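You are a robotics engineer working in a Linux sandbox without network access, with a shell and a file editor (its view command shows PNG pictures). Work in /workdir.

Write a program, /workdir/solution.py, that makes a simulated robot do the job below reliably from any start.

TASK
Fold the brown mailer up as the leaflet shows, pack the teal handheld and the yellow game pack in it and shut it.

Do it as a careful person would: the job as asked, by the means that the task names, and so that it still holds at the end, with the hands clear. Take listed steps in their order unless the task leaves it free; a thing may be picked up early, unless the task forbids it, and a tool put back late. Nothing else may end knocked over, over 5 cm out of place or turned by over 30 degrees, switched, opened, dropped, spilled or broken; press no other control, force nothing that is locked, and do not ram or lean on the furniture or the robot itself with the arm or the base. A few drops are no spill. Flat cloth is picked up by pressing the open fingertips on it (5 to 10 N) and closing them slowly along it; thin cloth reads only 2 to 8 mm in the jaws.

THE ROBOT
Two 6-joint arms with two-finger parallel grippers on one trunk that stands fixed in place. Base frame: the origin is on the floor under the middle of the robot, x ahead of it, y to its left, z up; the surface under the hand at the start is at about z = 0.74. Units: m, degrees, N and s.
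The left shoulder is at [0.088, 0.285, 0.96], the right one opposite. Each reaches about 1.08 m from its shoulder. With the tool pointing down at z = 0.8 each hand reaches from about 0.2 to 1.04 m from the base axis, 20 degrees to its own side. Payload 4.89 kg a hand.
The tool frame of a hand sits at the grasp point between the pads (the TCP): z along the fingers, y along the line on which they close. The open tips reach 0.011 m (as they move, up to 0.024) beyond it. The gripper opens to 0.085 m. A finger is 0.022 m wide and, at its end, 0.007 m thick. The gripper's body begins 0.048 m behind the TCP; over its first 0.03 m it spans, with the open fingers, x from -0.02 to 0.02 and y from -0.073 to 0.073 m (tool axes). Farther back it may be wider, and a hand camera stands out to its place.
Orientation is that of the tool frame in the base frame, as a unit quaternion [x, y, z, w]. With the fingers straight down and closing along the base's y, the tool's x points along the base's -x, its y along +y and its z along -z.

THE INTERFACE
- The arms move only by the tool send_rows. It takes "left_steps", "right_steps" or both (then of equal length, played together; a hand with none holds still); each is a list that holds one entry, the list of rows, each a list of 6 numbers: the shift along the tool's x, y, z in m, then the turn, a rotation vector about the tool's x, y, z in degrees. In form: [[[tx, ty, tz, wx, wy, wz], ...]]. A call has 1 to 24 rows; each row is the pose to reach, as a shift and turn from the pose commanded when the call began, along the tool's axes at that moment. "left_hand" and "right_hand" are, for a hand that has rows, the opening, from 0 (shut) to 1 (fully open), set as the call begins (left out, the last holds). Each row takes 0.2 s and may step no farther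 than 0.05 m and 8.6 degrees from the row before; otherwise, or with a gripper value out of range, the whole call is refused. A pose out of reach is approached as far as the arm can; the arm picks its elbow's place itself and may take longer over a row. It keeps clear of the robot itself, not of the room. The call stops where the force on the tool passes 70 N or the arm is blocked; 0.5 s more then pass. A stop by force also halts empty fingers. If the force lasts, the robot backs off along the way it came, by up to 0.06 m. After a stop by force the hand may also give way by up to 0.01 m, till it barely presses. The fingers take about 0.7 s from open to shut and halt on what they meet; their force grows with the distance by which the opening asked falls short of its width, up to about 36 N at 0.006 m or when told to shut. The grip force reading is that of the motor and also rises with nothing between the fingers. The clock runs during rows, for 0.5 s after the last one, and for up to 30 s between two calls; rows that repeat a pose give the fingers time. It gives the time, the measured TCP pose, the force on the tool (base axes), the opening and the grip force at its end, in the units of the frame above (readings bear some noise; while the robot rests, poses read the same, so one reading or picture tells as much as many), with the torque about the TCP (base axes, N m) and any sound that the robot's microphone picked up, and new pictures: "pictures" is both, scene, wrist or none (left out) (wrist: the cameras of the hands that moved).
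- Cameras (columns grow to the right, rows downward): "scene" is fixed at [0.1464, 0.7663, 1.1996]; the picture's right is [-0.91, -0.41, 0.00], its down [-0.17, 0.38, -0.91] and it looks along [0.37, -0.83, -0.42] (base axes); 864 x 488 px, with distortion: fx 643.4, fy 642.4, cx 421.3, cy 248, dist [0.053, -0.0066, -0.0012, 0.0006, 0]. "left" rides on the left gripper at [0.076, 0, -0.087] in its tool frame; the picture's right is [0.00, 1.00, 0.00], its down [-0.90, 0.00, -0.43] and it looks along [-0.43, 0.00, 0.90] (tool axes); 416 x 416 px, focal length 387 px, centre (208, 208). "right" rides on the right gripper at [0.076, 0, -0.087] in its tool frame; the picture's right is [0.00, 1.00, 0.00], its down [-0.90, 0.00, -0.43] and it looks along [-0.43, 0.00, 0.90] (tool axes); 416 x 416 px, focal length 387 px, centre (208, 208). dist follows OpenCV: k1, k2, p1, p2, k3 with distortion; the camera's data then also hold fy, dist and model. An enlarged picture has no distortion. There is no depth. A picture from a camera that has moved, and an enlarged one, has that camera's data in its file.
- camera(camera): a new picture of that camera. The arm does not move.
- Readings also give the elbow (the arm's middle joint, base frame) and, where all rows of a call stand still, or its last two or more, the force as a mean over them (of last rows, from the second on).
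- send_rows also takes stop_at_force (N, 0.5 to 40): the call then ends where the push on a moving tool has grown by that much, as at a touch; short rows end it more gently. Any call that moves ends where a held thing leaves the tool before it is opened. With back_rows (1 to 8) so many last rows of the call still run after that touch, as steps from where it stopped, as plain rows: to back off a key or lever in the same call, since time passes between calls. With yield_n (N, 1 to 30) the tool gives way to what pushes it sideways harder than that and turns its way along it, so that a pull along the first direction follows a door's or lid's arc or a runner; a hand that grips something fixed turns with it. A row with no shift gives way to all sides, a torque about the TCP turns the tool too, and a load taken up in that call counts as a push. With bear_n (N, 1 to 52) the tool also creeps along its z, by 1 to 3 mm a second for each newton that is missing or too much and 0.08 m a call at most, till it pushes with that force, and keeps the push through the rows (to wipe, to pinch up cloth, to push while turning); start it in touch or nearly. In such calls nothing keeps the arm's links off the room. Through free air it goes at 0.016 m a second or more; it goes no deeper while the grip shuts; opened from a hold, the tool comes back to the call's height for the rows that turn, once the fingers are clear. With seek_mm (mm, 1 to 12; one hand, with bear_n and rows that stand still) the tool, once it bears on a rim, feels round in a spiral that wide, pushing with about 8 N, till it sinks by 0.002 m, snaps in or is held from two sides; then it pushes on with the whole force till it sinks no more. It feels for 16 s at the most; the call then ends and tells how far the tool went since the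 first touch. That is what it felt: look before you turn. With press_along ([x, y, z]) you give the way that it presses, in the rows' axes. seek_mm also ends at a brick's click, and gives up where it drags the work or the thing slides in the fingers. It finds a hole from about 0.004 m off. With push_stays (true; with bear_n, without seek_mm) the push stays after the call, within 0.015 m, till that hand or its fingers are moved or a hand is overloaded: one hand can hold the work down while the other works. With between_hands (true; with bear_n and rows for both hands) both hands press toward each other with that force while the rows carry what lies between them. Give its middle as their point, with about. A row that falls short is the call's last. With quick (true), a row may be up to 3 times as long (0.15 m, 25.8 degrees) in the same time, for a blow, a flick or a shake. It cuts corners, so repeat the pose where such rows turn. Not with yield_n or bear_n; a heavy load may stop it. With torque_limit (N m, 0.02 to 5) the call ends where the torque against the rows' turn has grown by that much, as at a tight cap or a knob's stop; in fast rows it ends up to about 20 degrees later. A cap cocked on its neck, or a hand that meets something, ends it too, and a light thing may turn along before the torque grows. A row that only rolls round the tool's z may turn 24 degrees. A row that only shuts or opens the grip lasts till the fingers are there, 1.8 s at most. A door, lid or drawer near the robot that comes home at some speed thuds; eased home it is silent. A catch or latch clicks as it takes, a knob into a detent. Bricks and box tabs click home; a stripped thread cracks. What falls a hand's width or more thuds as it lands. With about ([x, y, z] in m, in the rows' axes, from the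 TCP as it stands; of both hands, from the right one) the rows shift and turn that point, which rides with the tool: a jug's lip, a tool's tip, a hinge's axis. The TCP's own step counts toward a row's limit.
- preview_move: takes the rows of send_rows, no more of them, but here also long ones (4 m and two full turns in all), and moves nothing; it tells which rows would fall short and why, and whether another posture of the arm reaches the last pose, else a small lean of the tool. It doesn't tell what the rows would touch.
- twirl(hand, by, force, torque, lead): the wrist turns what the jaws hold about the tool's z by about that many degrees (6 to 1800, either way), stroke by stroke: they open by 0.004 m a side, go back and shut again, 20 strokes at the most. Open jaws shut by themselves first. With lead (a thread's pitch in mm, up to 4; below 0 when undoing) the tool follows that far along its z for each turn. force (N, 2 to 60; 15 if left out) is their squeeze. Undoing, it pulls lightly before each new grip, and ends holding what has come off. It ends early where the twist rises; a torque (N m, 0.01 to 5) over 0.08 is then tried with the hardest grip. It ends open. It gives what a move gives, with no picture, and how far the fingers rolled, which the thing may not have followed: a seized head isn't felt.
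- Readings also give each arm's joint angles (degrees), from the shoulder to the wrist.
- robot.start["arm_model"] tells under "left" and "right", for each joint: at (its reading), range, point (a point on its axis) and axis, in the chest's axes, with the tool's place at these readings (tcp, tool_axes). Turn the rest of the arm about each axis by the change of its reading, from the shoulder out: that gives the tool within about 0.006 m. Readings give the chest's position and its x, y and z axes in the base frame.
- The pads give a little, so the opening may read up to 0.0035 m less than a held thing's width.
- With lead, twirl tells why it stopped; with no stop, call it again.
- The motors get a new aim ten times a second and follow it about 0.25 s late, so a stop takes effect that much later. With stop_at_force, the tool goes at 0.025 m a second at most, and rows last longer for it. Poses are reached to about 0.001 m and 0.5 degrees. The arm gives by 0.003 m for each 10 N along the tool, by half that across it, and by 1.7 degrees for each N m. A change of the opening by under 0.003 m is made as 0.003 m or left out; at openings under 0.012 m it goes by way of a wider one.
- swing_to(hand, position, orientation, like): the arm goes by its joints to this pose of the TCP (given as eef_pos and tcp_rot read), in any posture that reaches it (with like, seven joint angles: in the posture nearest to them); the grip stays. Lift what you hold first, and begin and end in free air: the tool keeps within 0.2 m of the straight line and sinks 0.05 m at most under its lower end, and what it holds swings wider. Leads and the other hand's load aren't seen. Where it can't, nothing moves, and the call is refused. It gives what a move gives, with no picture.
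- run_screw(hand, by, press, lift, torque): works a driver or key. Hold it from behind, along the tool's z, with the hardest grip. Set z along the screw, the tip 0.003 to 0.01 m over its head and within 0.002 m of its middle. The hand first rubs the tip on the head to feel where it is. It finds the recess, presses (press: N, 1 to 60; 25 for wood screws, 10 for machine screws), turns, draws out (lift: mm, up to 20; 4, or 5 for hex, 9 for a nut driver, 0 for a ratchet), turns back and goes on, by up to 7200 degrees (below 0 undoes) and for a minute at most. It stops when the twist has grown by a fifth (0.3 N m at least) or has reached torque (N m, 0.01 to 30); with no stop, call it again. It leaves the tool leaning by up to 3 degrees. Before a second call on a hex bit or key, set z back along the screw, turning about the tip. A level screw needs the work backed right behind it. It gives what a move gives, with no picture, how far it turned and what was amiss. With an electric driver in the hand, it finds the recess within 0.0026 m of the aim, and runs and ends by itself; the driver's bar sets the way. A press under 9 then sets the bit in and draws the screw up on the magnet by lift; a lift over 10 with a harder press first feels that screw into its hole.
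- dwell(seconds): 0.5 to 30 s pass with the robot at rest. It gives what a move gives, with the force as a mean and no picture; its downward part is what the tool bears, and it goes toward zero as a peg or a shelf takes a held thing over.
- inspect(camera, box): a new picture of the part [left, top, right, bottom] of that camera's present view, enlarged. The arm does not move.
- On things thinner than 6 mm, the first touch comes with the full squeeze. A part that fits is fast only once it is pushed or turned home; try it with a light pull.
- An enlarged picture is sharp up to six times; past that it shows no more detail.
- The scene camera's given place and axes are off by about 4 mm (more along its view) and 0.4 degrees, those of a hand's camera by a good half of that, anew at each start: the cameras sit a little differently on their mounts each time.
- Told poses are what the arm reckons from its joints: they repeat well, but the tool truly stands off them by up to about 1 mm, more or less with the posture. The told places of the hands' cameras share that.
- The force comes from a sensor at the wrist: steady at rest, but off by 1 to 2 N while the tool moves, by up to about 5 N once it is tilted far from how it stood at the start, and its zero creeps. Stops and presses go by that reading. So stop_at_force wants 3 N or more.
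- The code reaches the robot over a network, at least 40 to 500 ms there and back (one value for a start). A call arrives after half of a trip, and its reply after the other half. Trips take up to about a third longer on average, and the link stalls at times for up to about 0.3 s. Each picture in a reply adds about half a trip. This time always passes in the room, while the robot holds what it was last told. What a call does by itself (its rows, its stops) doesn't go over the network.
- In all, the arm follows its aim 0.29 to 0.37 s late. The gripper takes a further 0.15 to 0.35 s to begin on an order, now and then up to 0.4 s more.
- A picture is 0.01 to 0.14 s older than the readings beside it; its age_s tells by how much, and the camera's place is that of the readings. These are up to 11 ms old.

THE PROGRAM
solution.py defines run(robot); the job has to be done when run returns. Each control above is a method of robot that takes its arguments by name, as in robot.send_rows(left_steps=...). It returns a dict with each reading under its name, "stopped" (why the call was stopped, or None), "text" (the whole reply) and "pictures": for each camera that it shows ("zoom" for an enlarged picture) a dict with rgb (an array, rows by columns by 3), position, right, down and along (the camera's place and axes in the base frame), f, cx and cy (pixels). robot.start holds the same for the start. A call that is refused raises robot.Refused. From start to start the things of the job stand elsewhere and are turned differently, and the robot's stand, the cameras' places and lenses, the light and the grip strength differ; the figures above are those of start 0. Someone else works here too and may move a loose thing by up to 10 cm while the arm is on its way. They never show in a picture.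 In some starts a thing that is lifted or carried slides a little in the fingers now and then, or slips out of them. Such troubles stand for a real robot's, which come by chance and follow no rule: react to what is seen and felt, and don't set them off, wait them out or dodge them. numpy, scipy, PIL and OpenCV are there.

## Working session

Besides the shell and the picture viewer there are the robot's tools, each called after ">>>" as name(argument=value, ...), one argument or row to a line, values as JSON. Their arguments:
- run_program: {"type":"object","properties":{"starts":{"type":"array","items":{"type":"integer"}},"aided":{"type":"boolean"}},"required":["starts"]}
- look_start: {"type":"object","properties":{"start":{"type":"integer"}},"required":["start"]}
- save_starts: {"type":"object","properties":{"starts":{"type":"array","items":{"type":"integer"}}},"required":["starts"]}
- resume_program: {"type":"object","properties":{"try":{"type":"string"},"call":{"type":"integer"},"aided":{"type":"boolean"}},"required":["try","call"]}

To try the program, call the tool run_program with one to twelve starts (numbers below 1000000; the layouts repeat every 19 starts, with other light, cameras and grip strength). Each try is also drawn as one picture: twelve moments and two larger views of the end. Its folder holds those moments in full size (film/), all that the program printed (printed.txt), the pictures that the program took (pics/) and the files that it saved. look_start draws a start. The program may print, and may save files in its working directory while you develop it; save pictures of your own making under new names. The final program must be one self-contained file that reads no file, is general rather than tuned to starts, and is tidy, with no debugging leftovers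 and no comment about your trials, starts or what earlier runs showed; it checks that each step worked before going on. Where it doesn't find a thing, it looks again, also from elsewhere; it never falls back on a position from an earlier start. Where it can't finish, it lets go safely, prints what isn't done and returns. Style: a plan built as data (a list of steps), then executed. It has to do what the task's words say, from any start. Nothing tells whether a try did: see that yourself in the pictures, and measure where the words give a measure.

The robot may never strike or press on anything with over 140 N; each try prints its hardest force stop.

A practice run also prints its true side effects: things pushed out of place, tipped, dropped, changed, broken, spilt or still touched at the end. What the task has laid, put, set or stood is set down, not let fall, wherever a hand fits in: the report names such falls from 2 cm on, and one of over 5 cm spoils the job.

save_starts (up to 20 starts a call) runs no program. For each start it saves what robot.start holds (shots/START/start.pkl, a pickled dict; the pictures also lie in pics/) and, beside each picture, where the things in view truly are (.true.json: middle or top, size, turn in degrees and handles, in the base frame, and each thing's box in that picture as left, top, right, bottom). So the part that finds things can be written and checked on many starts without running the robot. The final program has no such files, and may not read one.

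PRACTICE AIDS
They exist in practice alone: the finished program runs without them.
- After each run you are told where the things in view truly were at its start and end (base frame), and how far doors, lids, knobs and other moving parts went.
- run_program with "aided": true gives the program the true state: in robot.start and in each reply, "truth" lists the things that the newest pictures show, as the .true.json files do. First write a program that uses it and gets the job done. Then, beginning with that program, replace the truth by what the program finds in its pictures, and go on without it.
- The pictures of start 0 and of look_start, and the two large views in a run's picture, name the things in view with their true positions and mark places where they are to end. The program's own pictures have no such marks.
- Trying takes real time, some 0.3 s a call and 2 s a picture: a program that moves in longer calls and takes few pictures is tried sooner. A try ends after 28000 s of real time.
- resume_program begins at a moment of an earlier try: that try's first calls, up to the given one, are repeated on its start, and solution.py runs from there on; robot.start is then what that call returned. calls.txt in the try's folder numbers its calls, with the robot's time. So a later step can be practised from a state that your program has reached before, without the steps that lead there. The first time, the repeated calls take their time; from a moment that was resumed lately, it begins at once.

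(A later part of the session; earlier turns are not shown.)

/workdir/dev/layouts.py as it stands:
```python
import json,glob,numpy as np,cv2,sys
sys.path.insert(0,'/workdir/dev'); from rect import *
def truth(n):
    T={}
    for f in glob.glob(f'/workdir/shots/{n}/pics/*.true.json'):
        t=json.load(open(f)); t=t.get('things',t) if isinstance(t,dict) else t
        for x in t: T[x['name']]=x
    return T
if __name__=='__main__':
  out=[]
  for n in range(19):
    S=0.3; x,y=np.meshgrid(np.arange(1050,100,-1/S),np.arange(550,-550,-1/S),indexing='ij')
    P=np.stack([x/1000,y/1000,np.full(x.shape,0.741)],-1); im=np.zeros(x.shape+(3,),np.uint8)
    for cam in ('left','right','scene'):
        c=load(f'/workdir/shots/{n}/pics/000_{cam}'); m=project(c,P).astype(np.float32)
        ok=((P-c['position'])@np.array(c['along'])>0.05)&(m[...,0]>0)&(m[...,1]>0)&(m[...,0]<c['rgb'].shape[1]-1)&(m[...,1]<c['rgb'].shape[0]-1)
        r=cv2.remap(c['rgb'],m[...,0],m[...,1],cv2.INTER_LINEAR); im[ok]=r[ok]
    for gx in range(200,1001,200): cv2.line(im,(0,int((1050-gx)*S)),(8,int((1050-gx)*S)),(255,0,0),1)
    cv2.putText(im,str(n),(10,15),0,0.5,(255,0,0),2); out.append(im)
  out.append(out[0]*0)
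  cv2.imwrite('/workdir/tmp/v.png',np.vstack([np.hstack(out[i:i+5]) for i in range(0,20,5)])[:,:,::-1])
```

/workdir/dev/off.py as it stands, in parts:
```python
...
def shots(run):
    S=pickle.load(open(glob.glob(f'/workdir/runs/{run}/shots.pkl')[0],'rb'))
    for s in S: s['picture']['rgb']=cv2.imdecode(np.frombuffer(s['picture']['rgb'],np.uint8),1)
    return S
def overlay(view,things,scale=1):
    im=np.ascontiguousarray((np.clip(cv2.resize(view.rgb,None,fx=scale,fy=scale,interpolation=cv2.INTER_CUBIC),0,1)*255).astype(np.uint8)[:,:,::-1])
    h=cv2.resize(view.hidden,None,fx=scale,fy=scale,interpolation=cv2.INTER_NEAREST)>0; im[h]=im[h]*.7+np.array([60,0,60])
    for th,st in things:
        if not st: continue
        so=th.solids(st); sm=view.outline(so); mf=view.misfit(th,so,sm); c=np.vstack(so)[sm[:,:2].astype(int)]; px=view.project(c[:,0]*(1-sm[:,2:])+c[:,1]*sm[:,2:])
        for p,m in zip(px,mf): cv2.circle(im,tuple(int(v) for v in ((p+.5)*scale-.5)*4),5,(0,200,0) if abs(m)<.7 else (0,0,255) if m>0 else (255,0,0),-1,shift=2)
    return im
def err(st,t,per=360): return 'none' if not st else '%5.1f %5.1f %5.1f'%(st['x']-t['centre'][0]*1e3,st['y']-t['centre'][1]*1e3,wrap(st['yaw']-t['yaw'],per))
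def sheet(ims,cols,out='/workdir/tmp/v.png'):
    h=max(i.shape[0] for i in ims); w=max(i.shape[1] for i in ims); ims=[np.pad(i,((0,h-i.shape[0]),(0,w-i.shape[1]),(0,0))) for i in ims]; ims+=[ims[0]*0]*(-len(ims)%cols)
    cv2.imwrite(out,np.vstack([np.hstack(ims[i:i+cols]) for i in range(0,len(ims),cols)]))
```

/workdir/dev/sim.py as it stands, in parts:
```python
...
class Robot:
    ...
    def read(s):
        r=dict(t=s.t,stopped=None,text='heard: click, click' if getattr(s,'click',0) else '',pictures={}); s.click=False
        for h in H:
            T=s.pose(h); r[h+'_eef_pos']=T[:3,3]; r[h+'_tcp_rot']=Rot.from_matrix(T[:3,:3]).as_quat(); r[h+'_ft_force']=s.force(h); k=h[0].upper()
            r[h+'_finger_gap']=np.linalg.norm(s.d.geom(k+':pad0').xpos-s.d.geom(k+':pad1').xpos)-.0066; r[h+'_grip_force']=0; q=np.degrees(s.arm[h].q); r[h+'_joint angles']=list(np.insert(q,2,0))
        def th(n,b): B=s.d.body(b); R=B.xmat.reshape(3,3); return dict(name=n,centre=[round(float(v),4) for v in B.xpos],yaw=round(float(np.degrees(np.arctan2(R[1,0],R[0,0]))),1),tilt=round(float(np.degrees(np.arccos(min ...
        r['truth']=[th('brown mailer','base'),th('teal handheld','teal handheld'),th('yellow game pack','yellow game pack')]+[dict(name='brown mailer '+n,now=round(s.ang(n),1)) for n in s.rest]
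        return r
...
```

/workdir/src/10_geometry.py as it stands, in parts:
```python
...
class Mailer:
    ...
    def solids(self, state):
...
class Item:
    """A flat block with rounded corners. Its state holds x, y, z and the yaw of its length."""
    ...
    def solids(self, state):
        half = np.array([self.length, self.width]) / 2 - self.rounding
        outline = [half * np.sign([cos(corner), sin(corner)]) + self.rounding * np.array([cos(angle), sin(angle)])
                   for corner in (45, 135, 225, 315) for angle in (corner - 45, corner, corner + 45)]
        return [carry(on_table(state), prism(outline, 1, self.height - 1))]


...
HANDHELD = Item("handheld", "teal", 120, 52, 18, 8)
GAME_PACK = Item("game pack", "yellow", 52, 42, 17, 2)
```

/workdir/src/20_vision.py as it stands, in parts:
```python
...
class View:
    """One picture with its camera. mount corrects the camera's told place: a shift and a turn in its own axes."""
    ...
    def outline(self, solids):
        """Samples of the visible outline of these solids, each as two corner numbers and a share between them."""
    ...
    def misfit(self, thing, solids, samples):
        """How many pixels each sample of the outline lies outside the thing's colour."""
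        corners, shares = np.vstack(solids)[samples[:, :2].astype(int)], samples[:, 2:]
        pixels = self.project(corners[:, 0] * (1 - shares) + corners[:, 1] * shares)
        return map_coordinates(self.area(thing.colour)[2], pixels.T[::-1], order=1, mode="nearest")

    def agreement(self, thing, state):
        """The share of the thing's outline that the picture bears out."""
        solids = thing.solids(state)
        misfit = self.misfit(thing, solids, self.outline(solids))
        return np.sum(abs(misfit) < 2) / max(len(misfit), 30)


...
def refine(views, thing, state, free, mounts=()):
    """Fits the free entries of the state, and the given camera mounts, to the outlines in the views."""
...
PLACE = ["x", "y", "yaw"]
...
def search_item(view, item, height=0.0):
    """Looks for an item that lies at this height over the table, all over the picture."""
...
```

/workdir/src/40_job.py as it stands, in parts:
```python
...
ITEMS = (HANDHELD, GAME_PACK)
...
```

```bash
cd /workdir; cut -c1-190 runs/051_start4/log.txt | sed -n '/== fold the right back ear/,/== fold the left front ear/p' | grep -v "camera"
```

```text
== fold the right back ear in
  #90 190s l 1 tip [-15.5  18.4   4.9] F [-2.  -0.8 11.4] g0.0 other -0
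  #91 191s l 5 tip [ 57.1  -5.3 115.8] F [ 0.6 -0.3 -0.6] g0.0 other 0
  #92 194s l 11 tip [ 63.9 -18.8 122.4] F [ 0.9 -0.7 -0.1] g0.0 other 0
  look 0 r x1 moved 0.2 err (0.8 0.3 -0.2) lid=-23/-24 flap=7/9 back=84/85 front=84/88
  #94 197s l 7 tip [4.2 0.9 9.3] F [ 0.3 -0.3 -0.2] g0.0 other 0
  #95 199s l 6 tip [4.3 1.1 5.6] F [ 2.6 -9.9 39.6] g0.0 other -0
  look 1 r x1 moved 0.3 err (0.7 0.6 -0.2) lid=-24/-24 flap=10/9 back=84/85 front=84/88
  #97 202s r 10 tip [189.5  40.7 110.6] F [ 0.2 -2.2  1.2] g0.0 other 40
  #98 206s r 21 tip [66.  32.7 22.5] F [ 1.6 -2.9  0.8] g0.0 other 39
  #99 211s r 0 tip [66.  33.  22.6] F [ 0.8 -2.9  1.1] g0.0 other 39
  #100 213s r 8 tip [119.3  85.5  27.7] F [ 0.5 -2.5  0.9] g0.0 other 39
  #101 215s r 4 tip [88.8 70.9 30.5] F [10.5  3.7  0.8] g0.0 other 39
  #102 217s r 6 tip [169.9  10.6 109.5] F [-0.2 -2.4  0.2] g0.0 other 40
  #103 220s r 10 tip [ 398.  -65. 1038.] F [-0.9  0.6  0.7] g85.3 other 39
  look 2 r x1 moved 2.5 err (1.2 1.0 0.3) lid=-26/-26 flap=10/9 back=76/76 front=84/88 rbe=87/87
==>  @502,52,-90 
== fold the right front ear in
  #105 222s r 9 tip [189.8 -39.7 109.5] F [ 0.8 -1.7  0.5] g0.0 other 40
  #106 227s r 21 tip [ 67.6 -30.8  21.1] F [ 1.9 -1.2  0.6] g0.0 other 39
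  #107 232s r 0 tip [ 67.5 -30.6  21.4] F [ 2.2 -1.   0.3] g0.0 other 39
  #108 234s r 8 tip [120.1 -85.   27.7] F [ 0.4 -0.8 -0.5] g0.0 other 39
  #109 236s r 4 tip [ 86.  -68.8  28.9] F [ 1.3 -2.2 -1.3] g0.0 other 39
  #110 238s r 6 tip [169.8  -9.6 110. ] F [ 0.8 -1.6  0. ] g0.0 other 39
  #111 240s r 9 tip [ 400.  -63. 1037.] F [-0.7 -0.1  0.1] g85.3 other 39
  look 3 r x1 moved 0.4 err (0.5 1.0 0.2) lid=-24/-26 flap=7/9 back=75/76 front=84/88 rfe=87/87
==>  @503,52,-90 
== lift the right side's edge
  #113 241s l 1 tip [4.7 2.7 6. ] F [0.1 2.7 9. ] g0.0 other 0
  #114 243s l 5 tip [ 64.6 -18.6 123.3] F [-0.  -0.7 -0.1] g0.0 other 0
  #115 244s l 2 tip [ 86.8 -18.3 123.9] F [-0.2 -0.  -0.3] g0.0 other 0
  look 4 r x1 moved 0.3 err (0.8 0.9 0.3) lid=-24/-26 flap=6/9 back=75/76 front=84/88
  #117 246s l 7 tip [28.7  0.3  8.5] F [ 0.3 -0.6  0.3] g0.0 other 1
  #118 248s l 6 tip [28.7  0.3  5.7] F [ 2.4 -8.7 39.1] g0.0 other 1
  look 5 r x1 moved 0.5 err (0.7 0.5 0.2) lid=-25/-26 flap=5/9 back=75/76 front=84/88
  #120 251s r 8 tip [229.4  -0.3  89.3] F [ 0.8 -1.6  0.5] g0.0 other 39
  #121 252s r 3 tip [230.2   0.1  10.2] F [-0.1 -0.5  1.3] g0.0 other 39
  #122 254s r 7 tip [227.8   0.4   0.4] F [ 0.1 -0.2  7. ] g0.0 other 39
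  #123 260s r 24 tip [192.7   0.6  51.9] F [ 6.4 -1.3  7.4] g0.0 other 39
  #124 261s r 1 tip [192.7   0.6  51.9] F [ 6.3 -1.2  7.1] g0.0 other 38
  #125 262s r 3 tip [223.6  -0.5 129.9] F [ 0.2 -0.9  0. ] g0.0 other 39
  #126 264s r 8 tip [ 398.  -65. 1036.] F [-0.6  0.9 -0.5] g85.3 other 38
  look 6 r x1 moved 0.8 err (1.3 0.8 0.1) lid=-24/-26 flap=6/9 back=75/76 front=84/88 ri=25/26
==>  @503,52,-90 
== roll the right side wall in and lock it
  #128 267s r 9 tip [238.   -0.5  89.6] F [ 0.4 -0.6 -0.2] g0.0 other 39
  #129 269s r 4 tip [205.4   0.4   6.1] F [ 1.5 -1.3  0.1] g0.0 other 39
  #130 271s r 9 tip [160.3   0.1  71.4] F [ 2.6 -0.6 -0.3] g0.0 other 38
  #131 273s r 7 tip [110.7   0.7  55.4] F [ 1.9 -0.5  2.3] g50.8 other 39
  #132 275s r 7 tip [80.5  0.7 51.7] F [ 2.5 -2.1  2. ] g50.8 other 39
  #133 277s r 2 tip [80.2  0.2 46.2] F [ 1.6 -2.2  2.5] g43.5 other 38
  #134 279s r 2 tip [82.2  0.2 39.7] F [ 3.2 -2.2  1.9] g34.5 other 38
  #135 280s r 2 tip [83.5  0.7 34.9] F [2.4 0.7 0.7] g29.9 other 41 stopped in row 2 (right hand): the held thing left the tool; the commanded pose is now the measured one
  #136 281s r 1 tip [83.6  0.4 33.8] F [ 2.7 -0.8  6.4] g29.6 other 41
  #137 282s r 2 tip [84.5  0.5 30.2] F [ 0.6 -2.2 14.4] g27.3 other 40
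  #138 284s r 1 tip [86.2  0.7 26.6] F [ 0.5 -3.7 18. ] g24.1 other 40
  #139 286s r 1 tip [88.8  1.1 23.7] F [ 0.6  0.4 13.6] g18.8 other 40
  #140 288s r 7 tip [89.9 18.3 25.1] F [-0.4  1.2  1.5] g17.1 other 7 stopped in row 7 (left hand): the force on the tool passed its limit at 70 N (the readings are from after the stop); the
==> FAILED @503,52,-90 
  #141 290s r 3 tip [90.6 17.3 26.8] F [-2.3 -1.7  3.3] g37.1 other 5
  #142 291s r 4 tip [ 89.8 -19.2  87.8] F [-1.2 -2.4  1.2] g37.1 other 5
  #143 294s r 8 tip [ 401.  -65. 1039.] F [-0.9  0.8  0.2] g85.3 other 4
  #144 295s l 1 tip [28.7  2.1 16.5] F [ 0.3  0.  -0.1] g0.0 other 0
  #145 296s l 5 tip [ 87.7 -17.2 139.2] F [ 0.2  0.  -0.3] g0.0 other -0
  #146 298s l 6 tip [ 400.  168. 1032.] F [-0.1  0.2 -0.5] g85.3 other 0
== roll the right side wall in and lock it
  look 7 r x1 moved 1.7 err (1.0 0.7 0.3) lid=-26/-26 flap=12/9 back=79/80 front=86/88 ro=50/52 rr=45/21 ri=58/72
  #148 301s l 6 tip [ 87.  -18.1 143. ] F [-0.8 -0.1  0.1] g0.0 other 0
  look 8 r x1 moved 0.1 err (1.0 0.8 0.3) lid=-25/-26 flap=9/9 back=79/80 front=86/88
  #150 303s l 8 tip [27.5 -1.   9. ] F [ 0.2 -0.2  0.2] g0.0 other 0
  #151 305s l 6 tip [27.5 -0.8  5.8] F [ 1.1 -7.5 39.5] g0.0 other 0
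  look 9 r x1 moved 0.3 err (1.3 0.8 0.2) lid=-24/-26 flap=7/9 back=79/80 front=86/88
  #153 308s r 9 tip [238.2  -0.4  90.4] F [ 0.9 -1.1 -0.3] g0.0 other 40
  #154 309s r 4 tip [206.2  -0.1   6.1] F [ 0.9 -0.8  0.5] g0.0 other 40
  #155 312s r 9 tip [160.5   0.7  71.5] F [ 1.4 -0.9 -0.6] g0.0 other 39
  #156 314s r 7 tip [111.6   1.   54.6] F [ 1.1 -2.2  0.2] g50.8 other 39
  #157 316s r 7 tip [80.4  0.3 51.4] F [ 3.7 -1.9  1.4] g50.8 other 40
  #158 317s r 2 tip [80.6  0.5 45.3] F [ 2.3 -2.1  1.2] g43.2 other 40
  #159 319s r 2 tip [82.4  0.6 39.3] F [2.1 0.9 1.3] g37.1 other 39
  #160 321s r 2 tip [83.7  1.  31.9] F [ 1.7 -2.6  1.4] g28.7 other 39
  #161 322s r 2 tip [85.7  1.1 24.2] F [ 1.6 -0.3  2.2] g24.9 other 39
  #162 324s r 1 tip [87.4  0.4 18.8] F [-1.1 -1.7  0. ] g20.9 other 39 stopped in row 1 (right hand): the held thing left the tool; the commanded pose is now the measured one
  #163 325s r 1 tip [87.9  0.4 18.7] F [ 3.6 -0.5  0.4] g20.0 other 39
  #164 326s r 1 tip [90.4  0.3 18. ] F [-1.5 -0.9  1. ] g15.1 other 39
  #165 328s r 7 tip [90.4 12.  24.7] F [ 0.3 -4.8  0.6] g15.1 other 39 stopped in row 4 (right hand): the held thing left the tool; the commanded pose is now the measured one
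  #166 330s r 5 tip [90.2 28.4 28.2] F [-2.  -2.   1.1] g14.8 other 39 stopped in row 5 (right hand): the held thing left the tool; the commanded pose is now the measured one
  #167 331s r 1 tip [90.4 28.8 28.3] F [-1.  -6.8  5.3] g14.8 other 39
  #168 334s r 7 tip [93.3 29.4 26.5] F [ 2.4 -4.8 24.7] g9.3 other 38
  #169 337s r 13 tip [93.1 29.1 21.1] F [ 2.6 -5.8 53.2] g9.6 other 39
  #170 340s r 13 tip [91.5 27.5 16.8] F [-1.4 -5.7 51.5] g12.8 other 40 heard: click, click
  #171 341s r 1 tip [92.4 29.2 23. ] F [-1.  -3.6  3.5] g12.5 other 41
  #172 343s r 2 tip [92.  29.4 93.2] F [-2.2 -3.8  2.4] g30.4 other 41
  #173 346s r 9 tip [ 400.  -65. 1018.] F [-1.2  1.1  0. ] g85.3 other 41
  look 10 r x1 moved 2.2 err (1.9 0.8 0.5) lid=-28/-26 flap=8/9 front=89/88 ro=90/90 rr=90/89 ri=90/90 back=89/88
==>  @506,51,-89 
== fold the left back ear in
  #175 347s l 1 tip [27.8  0.6  6. ] F [ 0.5  1.1 11.3] g0.0 other -0
  #176 349s l 5 tip [ 86.9 -18.5 123.4] F [-0.3 -0.4  0.5] g0.0 other 0
  #177 351s l 6 tip [ 402.  167. 1017.] F [-0.1 -0.1  0.1] g84.7 other 1
  #178 352s l 2 tip [ 403.  167. 1037.] F [-0.9 -0.4  0.3] g84.7 other 0
  #179 354s r 5 tip [ 64.3 -18.3 142.6] F [-0.  -0.7 -0.2] g0.0 other -0
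  look 11 l x1 moved 0.4 err (1.8 0.7 0.4) lid=-28/-26 flap=9/9 front=89/88
  #181 357s r 8 tip [4.4 0.8 8.9] F [-0.8 -0.9  0.1] g0.0 other -1
  #182 359s r 6 tip [4.2 1.  5.7] F [ 4.5 -9.5 40.1] g0.0 other -0
  look 12 l x1 moved 0.7 err (1.7 0.0 0.4) lid=-28/-26 flap=8/9 front=89/88
  #184 362s l 10 tip [188.6  39.  110.2] F [ 0.3 -0.5  0.4] g0.0 other 40
  #185 367s l 21 tip [67.2 32.6 22.1] F [ 1.6 -1.2  0.9] g0.0 other 40
  #186 371s r 0 tip [3.9 1.6 5.7] F [ 3.9 -8.4 39.4] g0.0 other 1
  #187 373s l 8 tip [120.9  84.7  27.6] F [ 2.6 -2.1 -1.6] g0.0 other 40
  #188 375s l 4 tip [88.2 70.  30.1] F [6.5 2.7 1.2] g0.0 other 38
  #189 378s l 6 tip [170.5  10.3 109.9] F [ 0.6 -0.1  0.1] g0.0 other 38
  #190 380s l 10 tip [ 403.  166. 1036.] F [ 0.2  0.  -0.1] g85.3 other 38
  look 13 l x1 moved 16.9 err (1.0 0.2 -0.3) lid=-30/-27 flap=12/9 front=89/88 lbe=87/91
==>  @512,46,-94 
== fold the left front ear in
```

View /workdir/runs/051_start4/film.png

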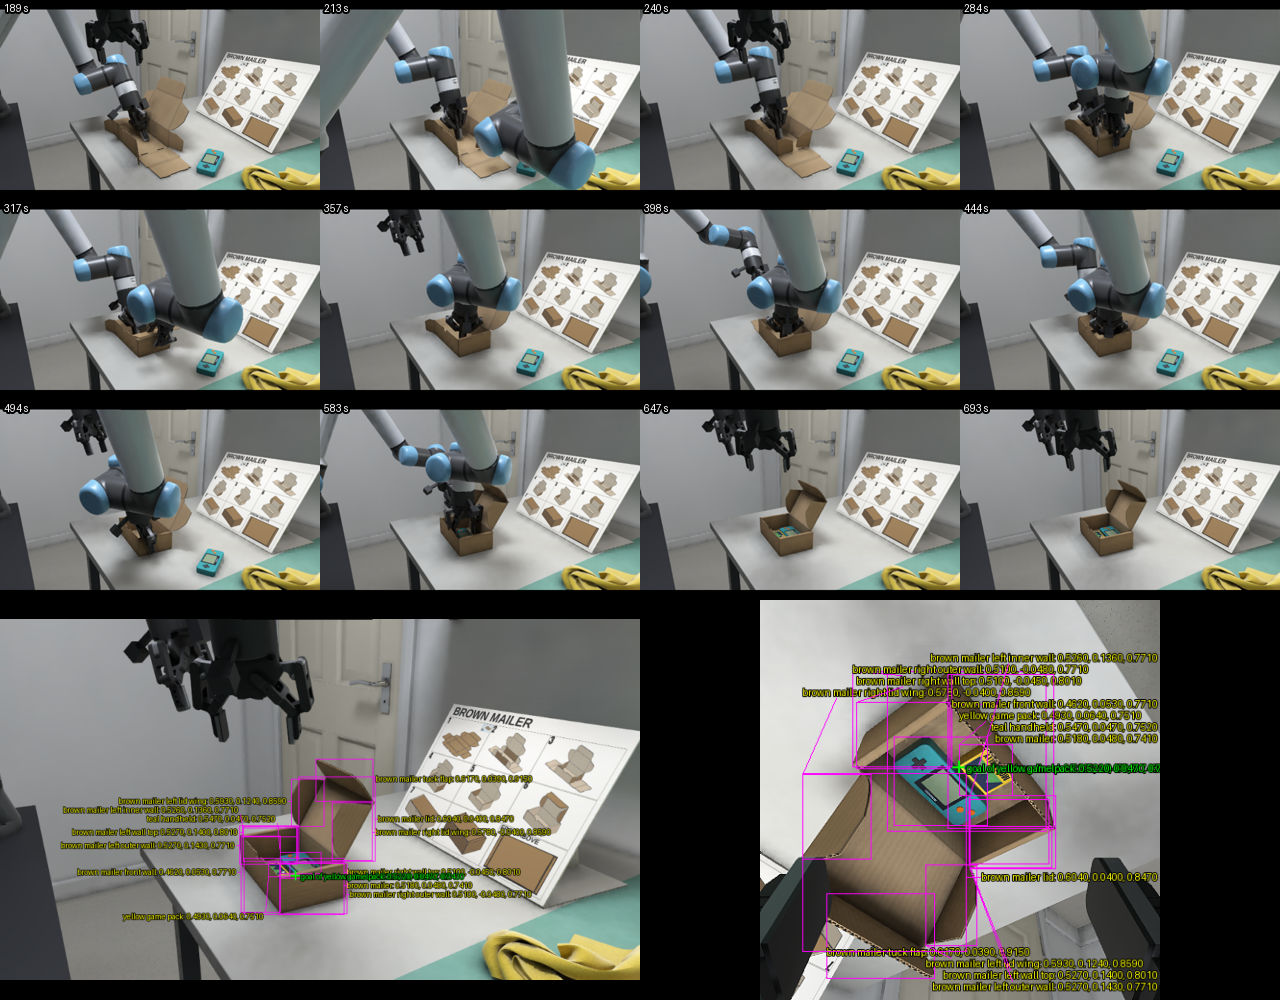

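```bash
cd /workdir; cut -c1-170 runs/051_start4/log.txt | sed -n '/== pack the handheld/,$p'; python3 - <<'P'
exec(open('dev/off.py').read())
S=shots('051_start4'); print([(i,s['call']) for i,s in enumerate(S) if s['call']>278])
ims=[]
for s in S:
    if s['call']>278 and 'state' not in s:
        v=View(s['picture'],s['mount'],s['occluders']); th=[]
        for it in ITEMS:
            for h in (0,2.7):
                st=search_item(v,it,h); print(s['call'],it.name,h,err(st,s['truth'][it.colour+' '+it.name],180), st and '%.2f'%v.agreement(it,st))
            th.append((it,st))
        ims.append(overlay(v,th,1.2))
sheet(ims,4)
P
```

```text
== pack the handheld
  #279 554s l 3 tip [ 92.7 -13.2   3.4] F [0.1 3.5 8.5] g36.0 other 0
  #280 556s l 5 tip [132.9 -46.5 121.8] F [-1.3  0.9 -0.9] g34.5 other -0
  #281 559s l 8 tip [175.3 -10.8 164.5] F [ 0.5 -0.4  0.4] g0.0 other -0
  look 26 r x1 moved 0.3 err (0.5 0.3 -0.4) lid=-30/-31 flap=67/66 front=89/90
  #283 561s l 7 tip [91.8  4.7 69.9] F [ 0.4 -0.6  0.6] g0.0 other -0
  #284 563s l 6 tip [89.4  4.8 62.8] F [ 3.8 -8.1 31.3] g0.0 other 0
  look 27 r x1 moved 0.2 err (0.7 1.3 -0.4) lid=-30/-31 flap=67/66 front=89/90
  #286 566s r 8 tip [  1.8  -0.1 137.9] F [-0.7  0.9 -0.2] g85.3 other 31
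  #288 567s r 3 tip [ 0.  -0.3 29.2] F [-2.  -0.  -0.4] g66.4 other 30
  #289 568s r 1 tip [ 0.3 -0.5 11.6] F [-2.   0.   0.1] g66.4 other 31
  #290 571s r 5 tip [ 0.5 -0.1  7.7] F [-1.3 -0.5  1.1] g51.9 other 30
  #291 572s r 4 tip [-0.3  0.3 82.2] F [-1.4  0.4 -2.7] g51.9 other 31
  #292 577s r 21 tip [-0.5  1.5 80.9] F [ 0.4 -1.2 -1.6] g51.9 other 31
  #293 581s r 2 tip [-0.4  0.8 15.8] F [ 0.7 -0.7 -1.2] g51.9 other 31 stopped in row 2 (right hand): the force on the tool changed by as much as was asked; the commanded
  #294 583s r 4 tip [-0.3  1.  18.2] F [ 1.4 -3.   0.9] g59.2 other 29
  #295 584s r 4 tip [-0.5  0.9 81.1] F [ 0.8 -1.2  0.3] g59.7 other 32
  #296 585s r 3 tip [  0.5 -64.5 156.3] F [ 0.3 -0.8 -0.7] g59.7 other 30
  #297 588s r 7 tip [523.  58. 995.] F [-1.1 -2.   0.4] g85.3 other 30
==>  @518,48,-95 h(1.3 0.9 0.4) g(1.0 0.4 0.2)
== slide the handheld to the back wall
  #299 590s r 8 tip [  0.7 -42.7  90.1] F [ 1.6 -0.6  0.2] g0.0 other 31
  #300 591s r 2 tip [  1.1 -42.4  31.8] F [ 1.4 -1.  -0.4] g0.0 other 33
  #301 593s r 1 tip [  1.  -42.2  11. ] F [ 1.9  0.2 -0.4] g0.0 other 32
  #302 595s r 1 tip [  1.7 -10.   11.1] F [ 1.5 -0.8 -0.5] g0.0 other 32 stopped in row 1 (right hand): the force on the tool changed by as much as was asked; the command
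  #303 597s r 5 tip [  1.  -50.2 149.9] F [ 1.9 -1.1  0.1] g0.0 other 33
  #304 599s r 8 tip [522.  59. 994.] F [-1.  -1.3  0.5] g84.7 other 32
==>  @518,48,-95 h(1.1 0.5 0.9) g(1.0 0.4 0.2)
== pack the game pack
  #306 600s l 1 tip [88.5  5.2 65. ] F [1.9 1.5 3.9] g0.0 other 1
  #307 602s l 5 tip [172.5 -10.1 170.5] F [-0.1 -0.4  0.9] g0.0 other 0
  #308 604s l 9 tip [ 414.  162. 1020.] F [-0.2 -0.6 -0.6] g85.3 other 0
  #309 606s l 2 tip [ 414.  164. 1036.] F [ 0.3 -0.5 -0.2] g85.3 other 0
  #310 609s r 11 tip [175.4  -9.8 188. ] F [ 1.8 -2.   0.2] g0.0 other -0
  look 31 l x1 moved 2.7 err (1.8 0.5 0.3) lid=-31/-31 flap=36/66 front=89/90
  #312 612s r 8 tip [90.9  4.8 70.3] F [ 1.7 -1.8  0.1] g0.0 other -0
  #313 614s r 6 tip [88.5  5.2 63.3] F [ 6.1 -6.8 31.2] g0.0 other -0
  look 32 l x1 moved 0.2 err (1.8 -0.4 0.3) lid=-32/-31 flap=37/66 front=89/90
  #315 617s l 9 tip [  0.5   0.4 138.4] F [ 0.3 -0.1 -0.3] g85.3 other 31
  #317 618s l 3 tip [-0.6 -0.3 28.7] F [ 0.6 -0.1  1. ] g66.1 other 31
  #318 620s l 1 tip [-0.4 -1.  12.3] F [0.6 0.4 0.5] g66.1 other 31
  #319 623s l 5 tip [-0.3 -0.5  8.6] F [-0.7  0.4  2. ] g51.9 other 31
  #320 624s l 4 tip [-0.2 -0.3 81.5] F [ 0.9 -0.5  0.2] g51.9 other 31
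  #321 629s l 20 tip [ 14.7 -23.7  81.2] F [-0.9  0.8  0. ] g51.9 other 31
  #322 633s l 2 tip [ 14.8 -24.2  11.4] F [-1.   0.   0.1] g51.9 other 31 stopped in row 2 (left hand): the force on the tool changed by as much as was asked; the command
  #323 634s l 4 tip [ 15.  -23.8  12.4] F [-0.6 -0.   0.3] g59.2 other 31
  #324 636s l 4 tip [ 14.4 -23.6  82.4] F [-1.   0.2 -0.4] g59.2 other 31
  #325 637s l 3 tip [ 15.3 -64.4 154.7] F [-0.6  0.5 -0.2] g59.2 other 30
  #326 639s l 7 tip [525.  35. 994.] F [ 0.5 -0.6  0.2] g85.3 other 30
==> FAILED @519,47,-96 h(0.1 0.5 -0.1) g(160.4 209.1 -45.3)
  #328 641s l 6 tip [ 415.  163. 1036.] F [-0.5 -0.7 -1. ] g85.3 other 31
  #329 642s r 1 tip [88.   5.5 65. ] F [ 2.2 -0.1  4.1] g0.0 other -1
  #330 644s r 5 tip [172.  -10.3 169.6] F [ 1.5 -1.9  0.6] g0.0 other -1
  #331 647s r 10 tip [ 415.  -66. 1018.] F [-1.9  0.8  0.1] g85.3 other -0
== pack the game pack
  #332 649s r 10 tip [175.3 -10.2 188.3] F [ 0.7 -3.   0.2] g0.0 other -1
  look 35 l x1 moved 1.0 err (1.3 0.1 -0.6) lid=-31/-31 flap=36/66 front=89/90
  #334 652s r 8 tip [92.   4.9 69. ] F [ 2.3 -1.8  0.6] g0.0 other -1
  #335 654s r 6 tip [90.5  5.2 63.2] F [ 5.7 -6.7 31.2] g0.0 other -1
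  look 36 l x1 moved 0.4 err (1.1 -0.2 -0.6) lid=-31/-31 flap=36/66 front=89/90
  #337 656s l 9 tip [ -1.3   0.4 138.4] F [ 0.3 -0.8  0. ] g85.3 other 31
  #339 660s l 9 tip [ 416.  163. 1037.] F [ 0.  -0.5 -0.4] g85.3 other 32
  #340 662s l 9 tip [ 524.  207. 1099.] F [ 0.  -0.7  0.8] g85.3 other 32
  #342 665s l 9 tip [ 416.  162. 1037.] F [ 0.5 -0.9  0.1] g85.3 other 32
  #343 668s l 8 tip [ -0.6   0.3 137.7] F [-0.6 -0.6  1. ] g85.3 other 32
  #345 669s l 3 tip [ 0.7  0.1 28.2] F [ 0.5 -1.   0.6] g66.1 other 31
  #346 670s l 1 tip [ 0.4 -0.5 11. ] F [-0.3 -1.   0.7] g66.1 other 32
  #347 673s l 5 tip [ 1.1 -0.2  8.4] F [ 1.1 -0.4  2.8] g52.5 other 32
  #348 674s l 4 tip [ 0.7  0.1 81.6] F [ 0.1 -0.3 -0.8] g52.5 other 31
  #349 676s l 5 tip [ 14.8 -23.7  81.9] F [-0.7  0.1  0.1] g52.5 other 31
  #350 680s l 2 tip [ 14.3 -23.9   8.4] F [-0.8  0.4  0.3] g52.5 other 32
  #351 681s l 4 tip [ 14.6 -23.7   9.9] F [-0.4 -0.5  0.3] g60.0 other 31
  #352 683s l 4 tip [ 15.2 -24.   81.9] F [-0.8  0.4  0.3] g60.0 other 31
  #353 684s l 3 tip [ 14.8 -65.  154.8] F [-1.1 -0.1  0.4] g60.0 other 31
  #354 686s l 7 tip [525.  37. 994.] F [-0.1 -0.4  0.7] g85.3 other 31
==> FAILED @519,47,-96 h(1.5 -0.2 0.3) g(7.0 -1.6 -2.0)
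  #356 688s l 6 tip [ 416.  163. 1037.] F [-0.3 -0.5 -0.7] g85.3 other 31
  #357 689s r 1 tip [90.2  5.5 64.7] F [4.3 1.4 4.6] g0.0 other -1
  #358 691s r 5 tip [172.6 -10.  169.8] F [ 1.6 -2.2  0.2] g0.0 other -1
  #359 693s r 10 tip [ 416.  -66. 1018.] F [-1.3 -0.4  0.2] g84.7 other 0
[(26, 282), (27, 285), (28, 287), (29, 298), (30, 305), (31, 311), (32, 314), (33, 316), (34, 327), (35, 333), (36, 336), (37, 338), (38, 341), (39, 344), (40, 355)]
287 handheld 0   1.4   1.1  -0.2 0.85
287 handheld 2.7   1.1   1.3   0.3 0.70
287 game pack 0 -18.7 -577.1  13.9 0.59
287 game pack 2.7 none None
298 handheld 0   1.4   0.7   0.5 1.00
298 handheld 2.7   1.3   0.9   0.4 1.00
298 game pack 0 none None
298 game pack 2.7 none None
305 handheld 0   1.6   0.1   0.6 1.00
305 handheld 2.7   1.1   0.5   0.9 1.00
305 game pack 0 none None
305 game pack 2.7 none None
316 handheld 0 none None
316 handheld 2.7 none None
316 game pack 0   0.4   0.1  -0.3 0.81
316 game pack 2.7   0.3   0.5   0.6 0.77
327 handheld 0   0.8   0.6  -0.3 1.00
327 handheld 2.7   0.3   0.2  -0.2 1.00
327 game pack 0 none None
327 game pack 2.7 none None
338 handheld 0 none None
338 handheld 2.7 none None
338 game pack 0 none None
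338 game pack 2.7 none None
341 handheld 0   1.5  -0.2   0.3 0.85
341 handheld 2.7   1.1   1.1   0.8 0.83
341 game pack 0  -0.5  -2.1  -0.1 0.73
341 game pack 2.7  -0.5  -1.2  -0.3 0.73
344 handheld 0   7.6  -0.9  -0.6 0.56
344 handheld 2.7   6.4  -0.4  -0.7 0.57
344 game pack 0   2.0  -1.6  -2.0 0.78
344 game pack 2.7   1.1  -1.1  -1.5 0.77
355 handheld 0   1.6   0.3  -0.2 1.00
355 handheld 2.7   1.0   0.3  -0.3 1.00
355 game pack 0 none None
355 game pack 2.7 none None
```

View /workdir/tmp/v.png

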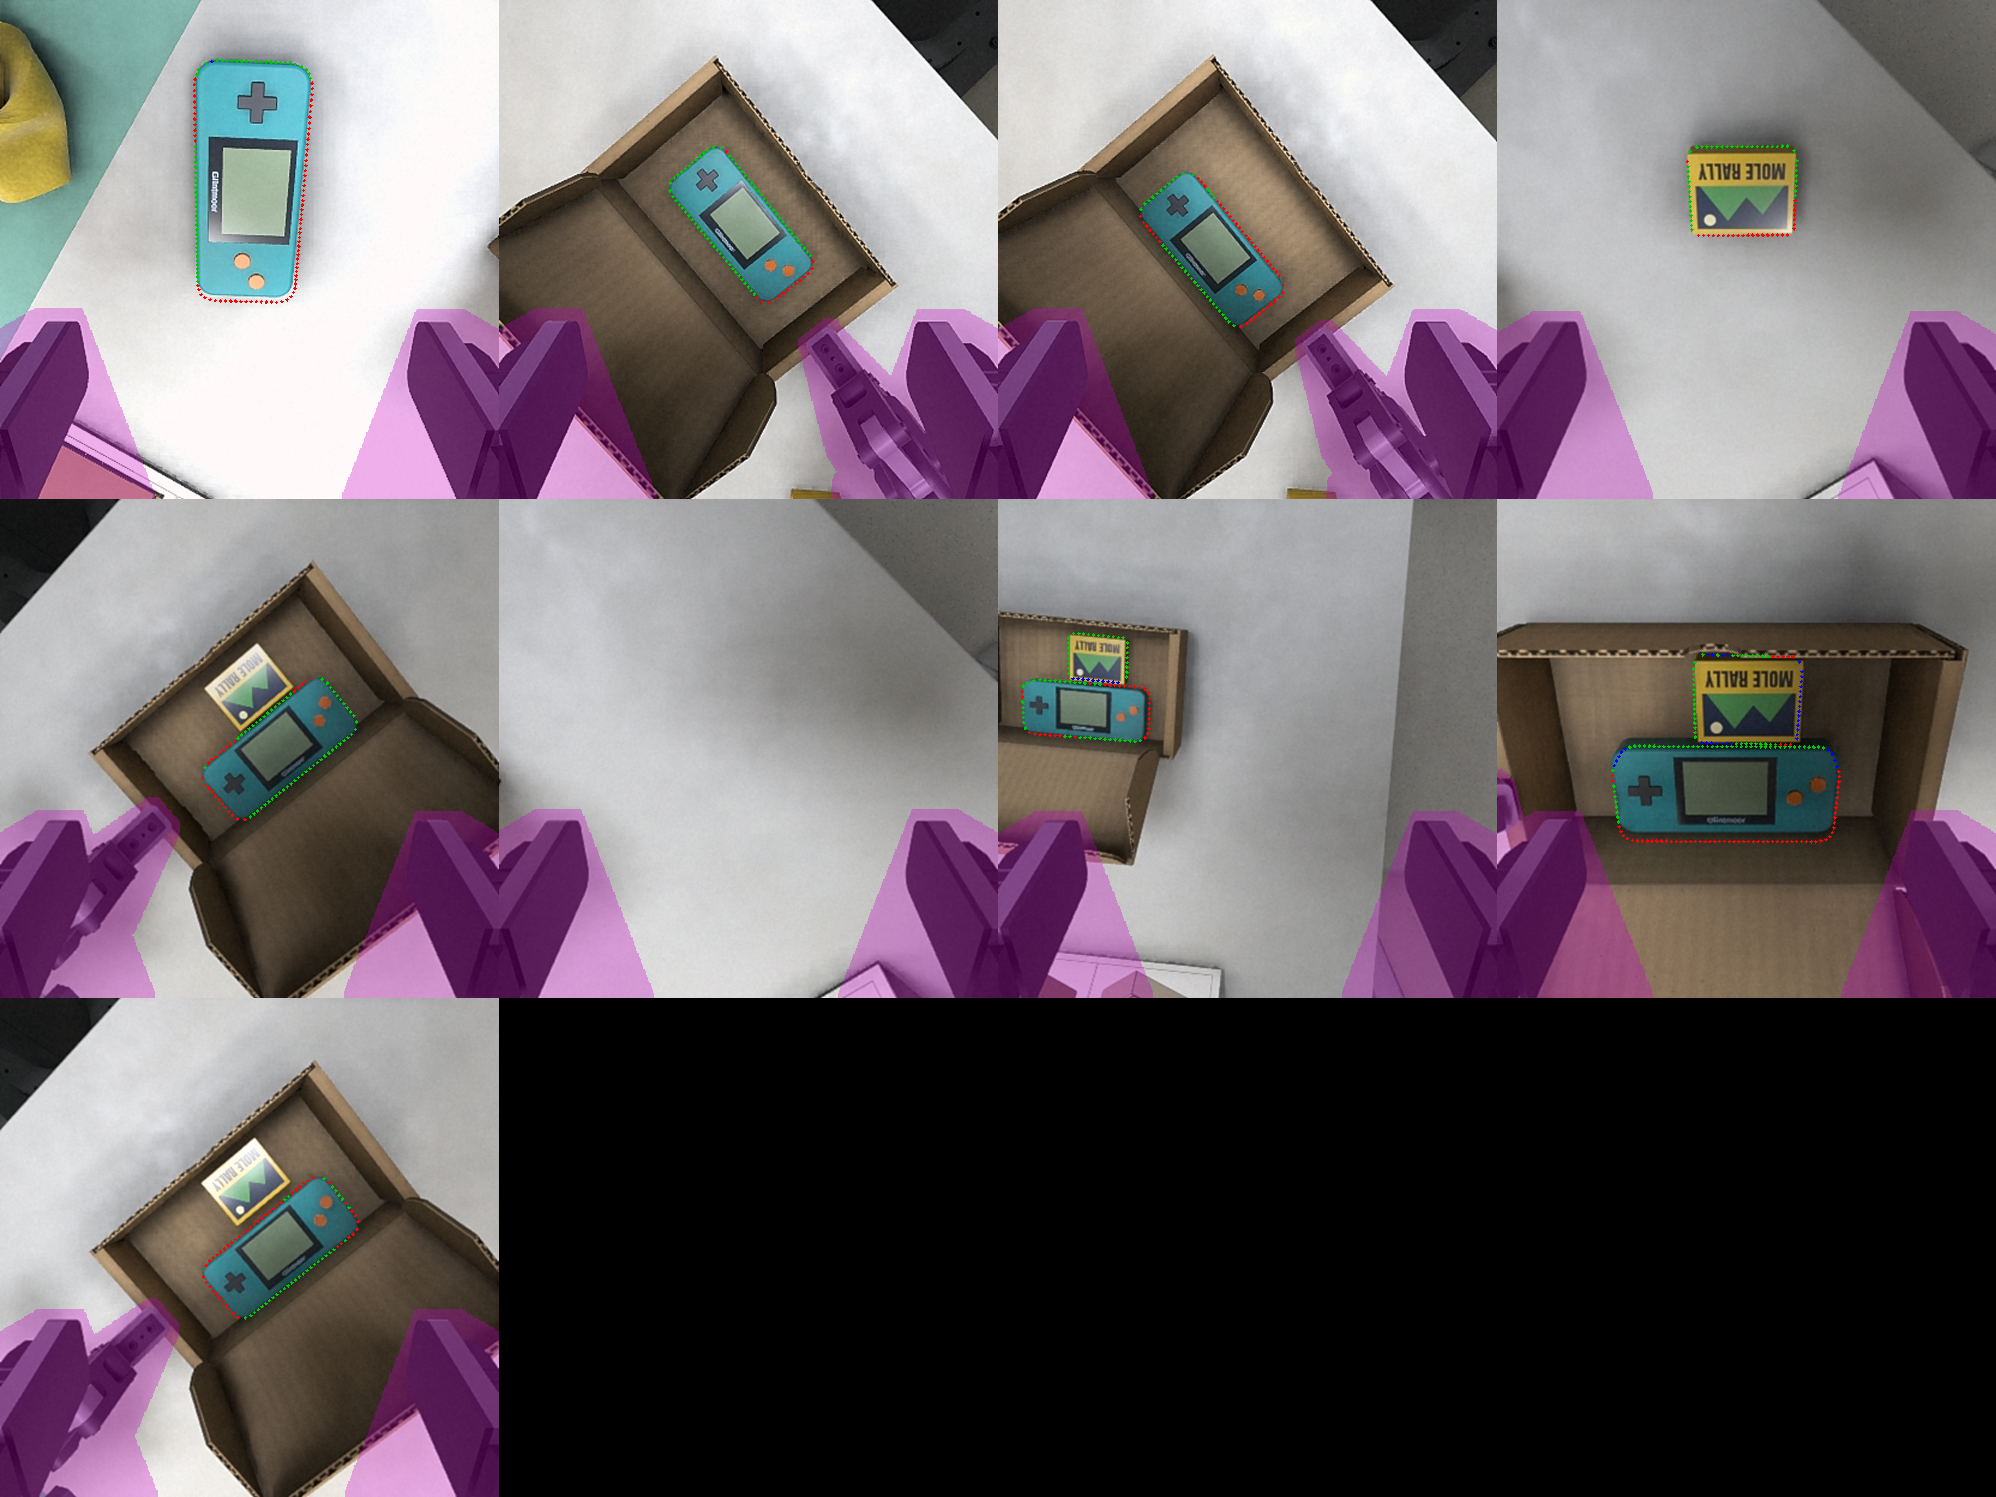

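```bash
cd /workdir; python3 - <<'P'
exec(open('dev/off.py').read())
from scipy.optimize import least_squares
S=shots('051_start4')
for it,calls in ((HANDHELD,(287,298,305,327,341,344)),(GAME_PACK,(316,341,344))):
    V_=[(View(s['picture'],s['mount'],s['occluders']),s['truth'][it.colour+' '+it.name]) for s in S if s['call'] in calls]
    st=[dict(x=t['centre'][0]*1e3,y=t['centre'][1]*1e3,yaw=t['yaw'],z=0 if t['centre'][2]<.75 else 2.7) for v,t in V_]
    st=[refine([v],it,s,PLACE) for (v,t),s in zip(V_,st)]
    sm=[v.outline(it.solids(s)) for (v,t),s in zip(V_,st)]
    def f(p):
        I=Item(it.name,it.colour,*p[:4]); return np.concatenate([v.misfit(I,I.solids({**s,'x':s['x']+p[4+2*i],'y':s['y']+p[5+2*i]}),m) for i,((v,t),s,m) in enumerate(zip(V_,st,sm))]+[p[4:]*.5])
    r=least_squares(f,np.r_[it.length,it.width,it.height,it.rounding,np.zeros(2*len(st))],loss='soft_l1',f_scale=.5,diff_step=None,x_scale=1,jac='3-point'); print(it.name,r.x)
P
python3 - <<'P'
import sys; sys.path.insert(0,'/workdir/dev')
from layouts import truth
for n in range(19):
    T=truth(n); print(n,' | '.join('%s %.0f,%.0f,%s'%(k.replace('brown ','').replace('teal ','').replace('yellow ','y.')[:14],v['centre'][0]*1e3,v['centre'][1]*1e3,v.get('yaw')) for k,v in T.items() if not k.startswith('brown mailer ') and 'centre' in v))
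P
```

```text
handheld [122.91  52.99   8.55   8.15   1.32   0.97   0.64   0.22   1.3    0.05   1.25  -0.01   1.01  -3.63   6.37  -1.07]
game pack [56.67 47.2   4.78 24.96  1.61 -1.94  2.26 -2.35  2.92  0.98]
0 mailer 431,77,-95.0 | handheld 582,-201,-124.0 | y.game pack 631,272,87.0
1 mailer 389,-3,-91.0 | handheld 534,-268,2.0 | y.game pack 528,221,165.0 | y.cloth 540,-413,None | mailer leaflet 825,-25,-92.0
2 mailer 509,-121,131.0 | handheld 650,-340,50.0 | y.game pack 494,152,-14.0 | y.cloth 640,-513,None
3 mailer 399,20,-106.0 | handheld 588,-244,-22.0 | y.game pack 699,81,-114.0 | mailer leaflet 913,73,-85.0 | y.cloth 640,-414,None
4 mailer 490,90,-96.0 | handheld 609,-185,32.0 | y.game pack 657,272,-140.0 | y.cloth 690,-363,None | mailer leaflet 927,-43,-97.0
5 mailer 368,16,-101.0 | handheld 352,-268,-179.0 | y.game pack 556,242,-100.0 | y.cloth 540,-414,None | mailer leaflet 777,-74,-81.0
6 mailer 384,50,-71.0 | handheld 580,-196,-48.0 | y.game pack 572,311,-104.0 | mailer leaflet 807,114,-82.0 | y.cloth 540,-364,None
7 mailer 386,3,-97.0 | handheld 615,-200,21.0 | y.game pack 522,257,-34.0 | y.cloth 640,-414,None
8 mailer 336,-41,-54.0 | handheld 535,-207,-121.0 | y.game pack 552,238,55.0 | y.cloth 540,-414,None | mailer leaflet 808,-40,-105.0
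9 mailer 318,65,-70.0 | handheld 526,-209,-174.0 | y.game pack 491,326,88.0 | y.cloth 540,-364,None | mailer leaflet 800,50,-98.0
10 mailer 481,12,-78.0 | handheld 656,-191,-31.0 | y.game pack 567,295,-133.0
11 mailer 475,-56,-106.0 | handheld 457,-325,-146.0 | y.game pack 687,175,-161.0 | y.cloth 640,-464,None
12 mailer 448,27,-62.0 | handheld 571,-239,-87.0 | y.game pack 455,257,134.0 | y.cloth 540,-414,None | mailer leaflet 825,-44,-103.0
13 mailer 354,40,-101.0 | handheld 580,-167,-17.0 | y.game pack 541,215,55.0 | y.cloth 590,-364,None
14 mailer 326,-36,-95.0 | handheld 498,-307,-24.0 | y.game pack 590,147,130.0 | y.cloth 540,-464,None | mailer leaflet 778,-95,-94.0
15 mailer 354,-89,-82.0 | handheld 531,-297,35.0 | y.game pack 556,158,111.0 | y.cloth 540,-464,None | mailer leaflet 737,-139,-92.0
16 mailer 390,13,-111.0 | handheld 642,-224,-103.0 | y.game pack 634,92,155.0 | y.cloth 590,-464,None | mailer leaflet 860,-22,-109.0
17 mailer 313,-5,-93.0 | handheld 516,-277,110.0 | y.game pack 424,194,-64.0 | mailer leaflet 715,-158,-92.0 | y.cloth 540,-464,None
18 mailer 350,-87,-87.0 | handheld 605,-336,-22.0 | y.game pack 676,59,57.0 | mailer leaflet 855,-32,-96.0 | y.cloth 590,-513,None
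```

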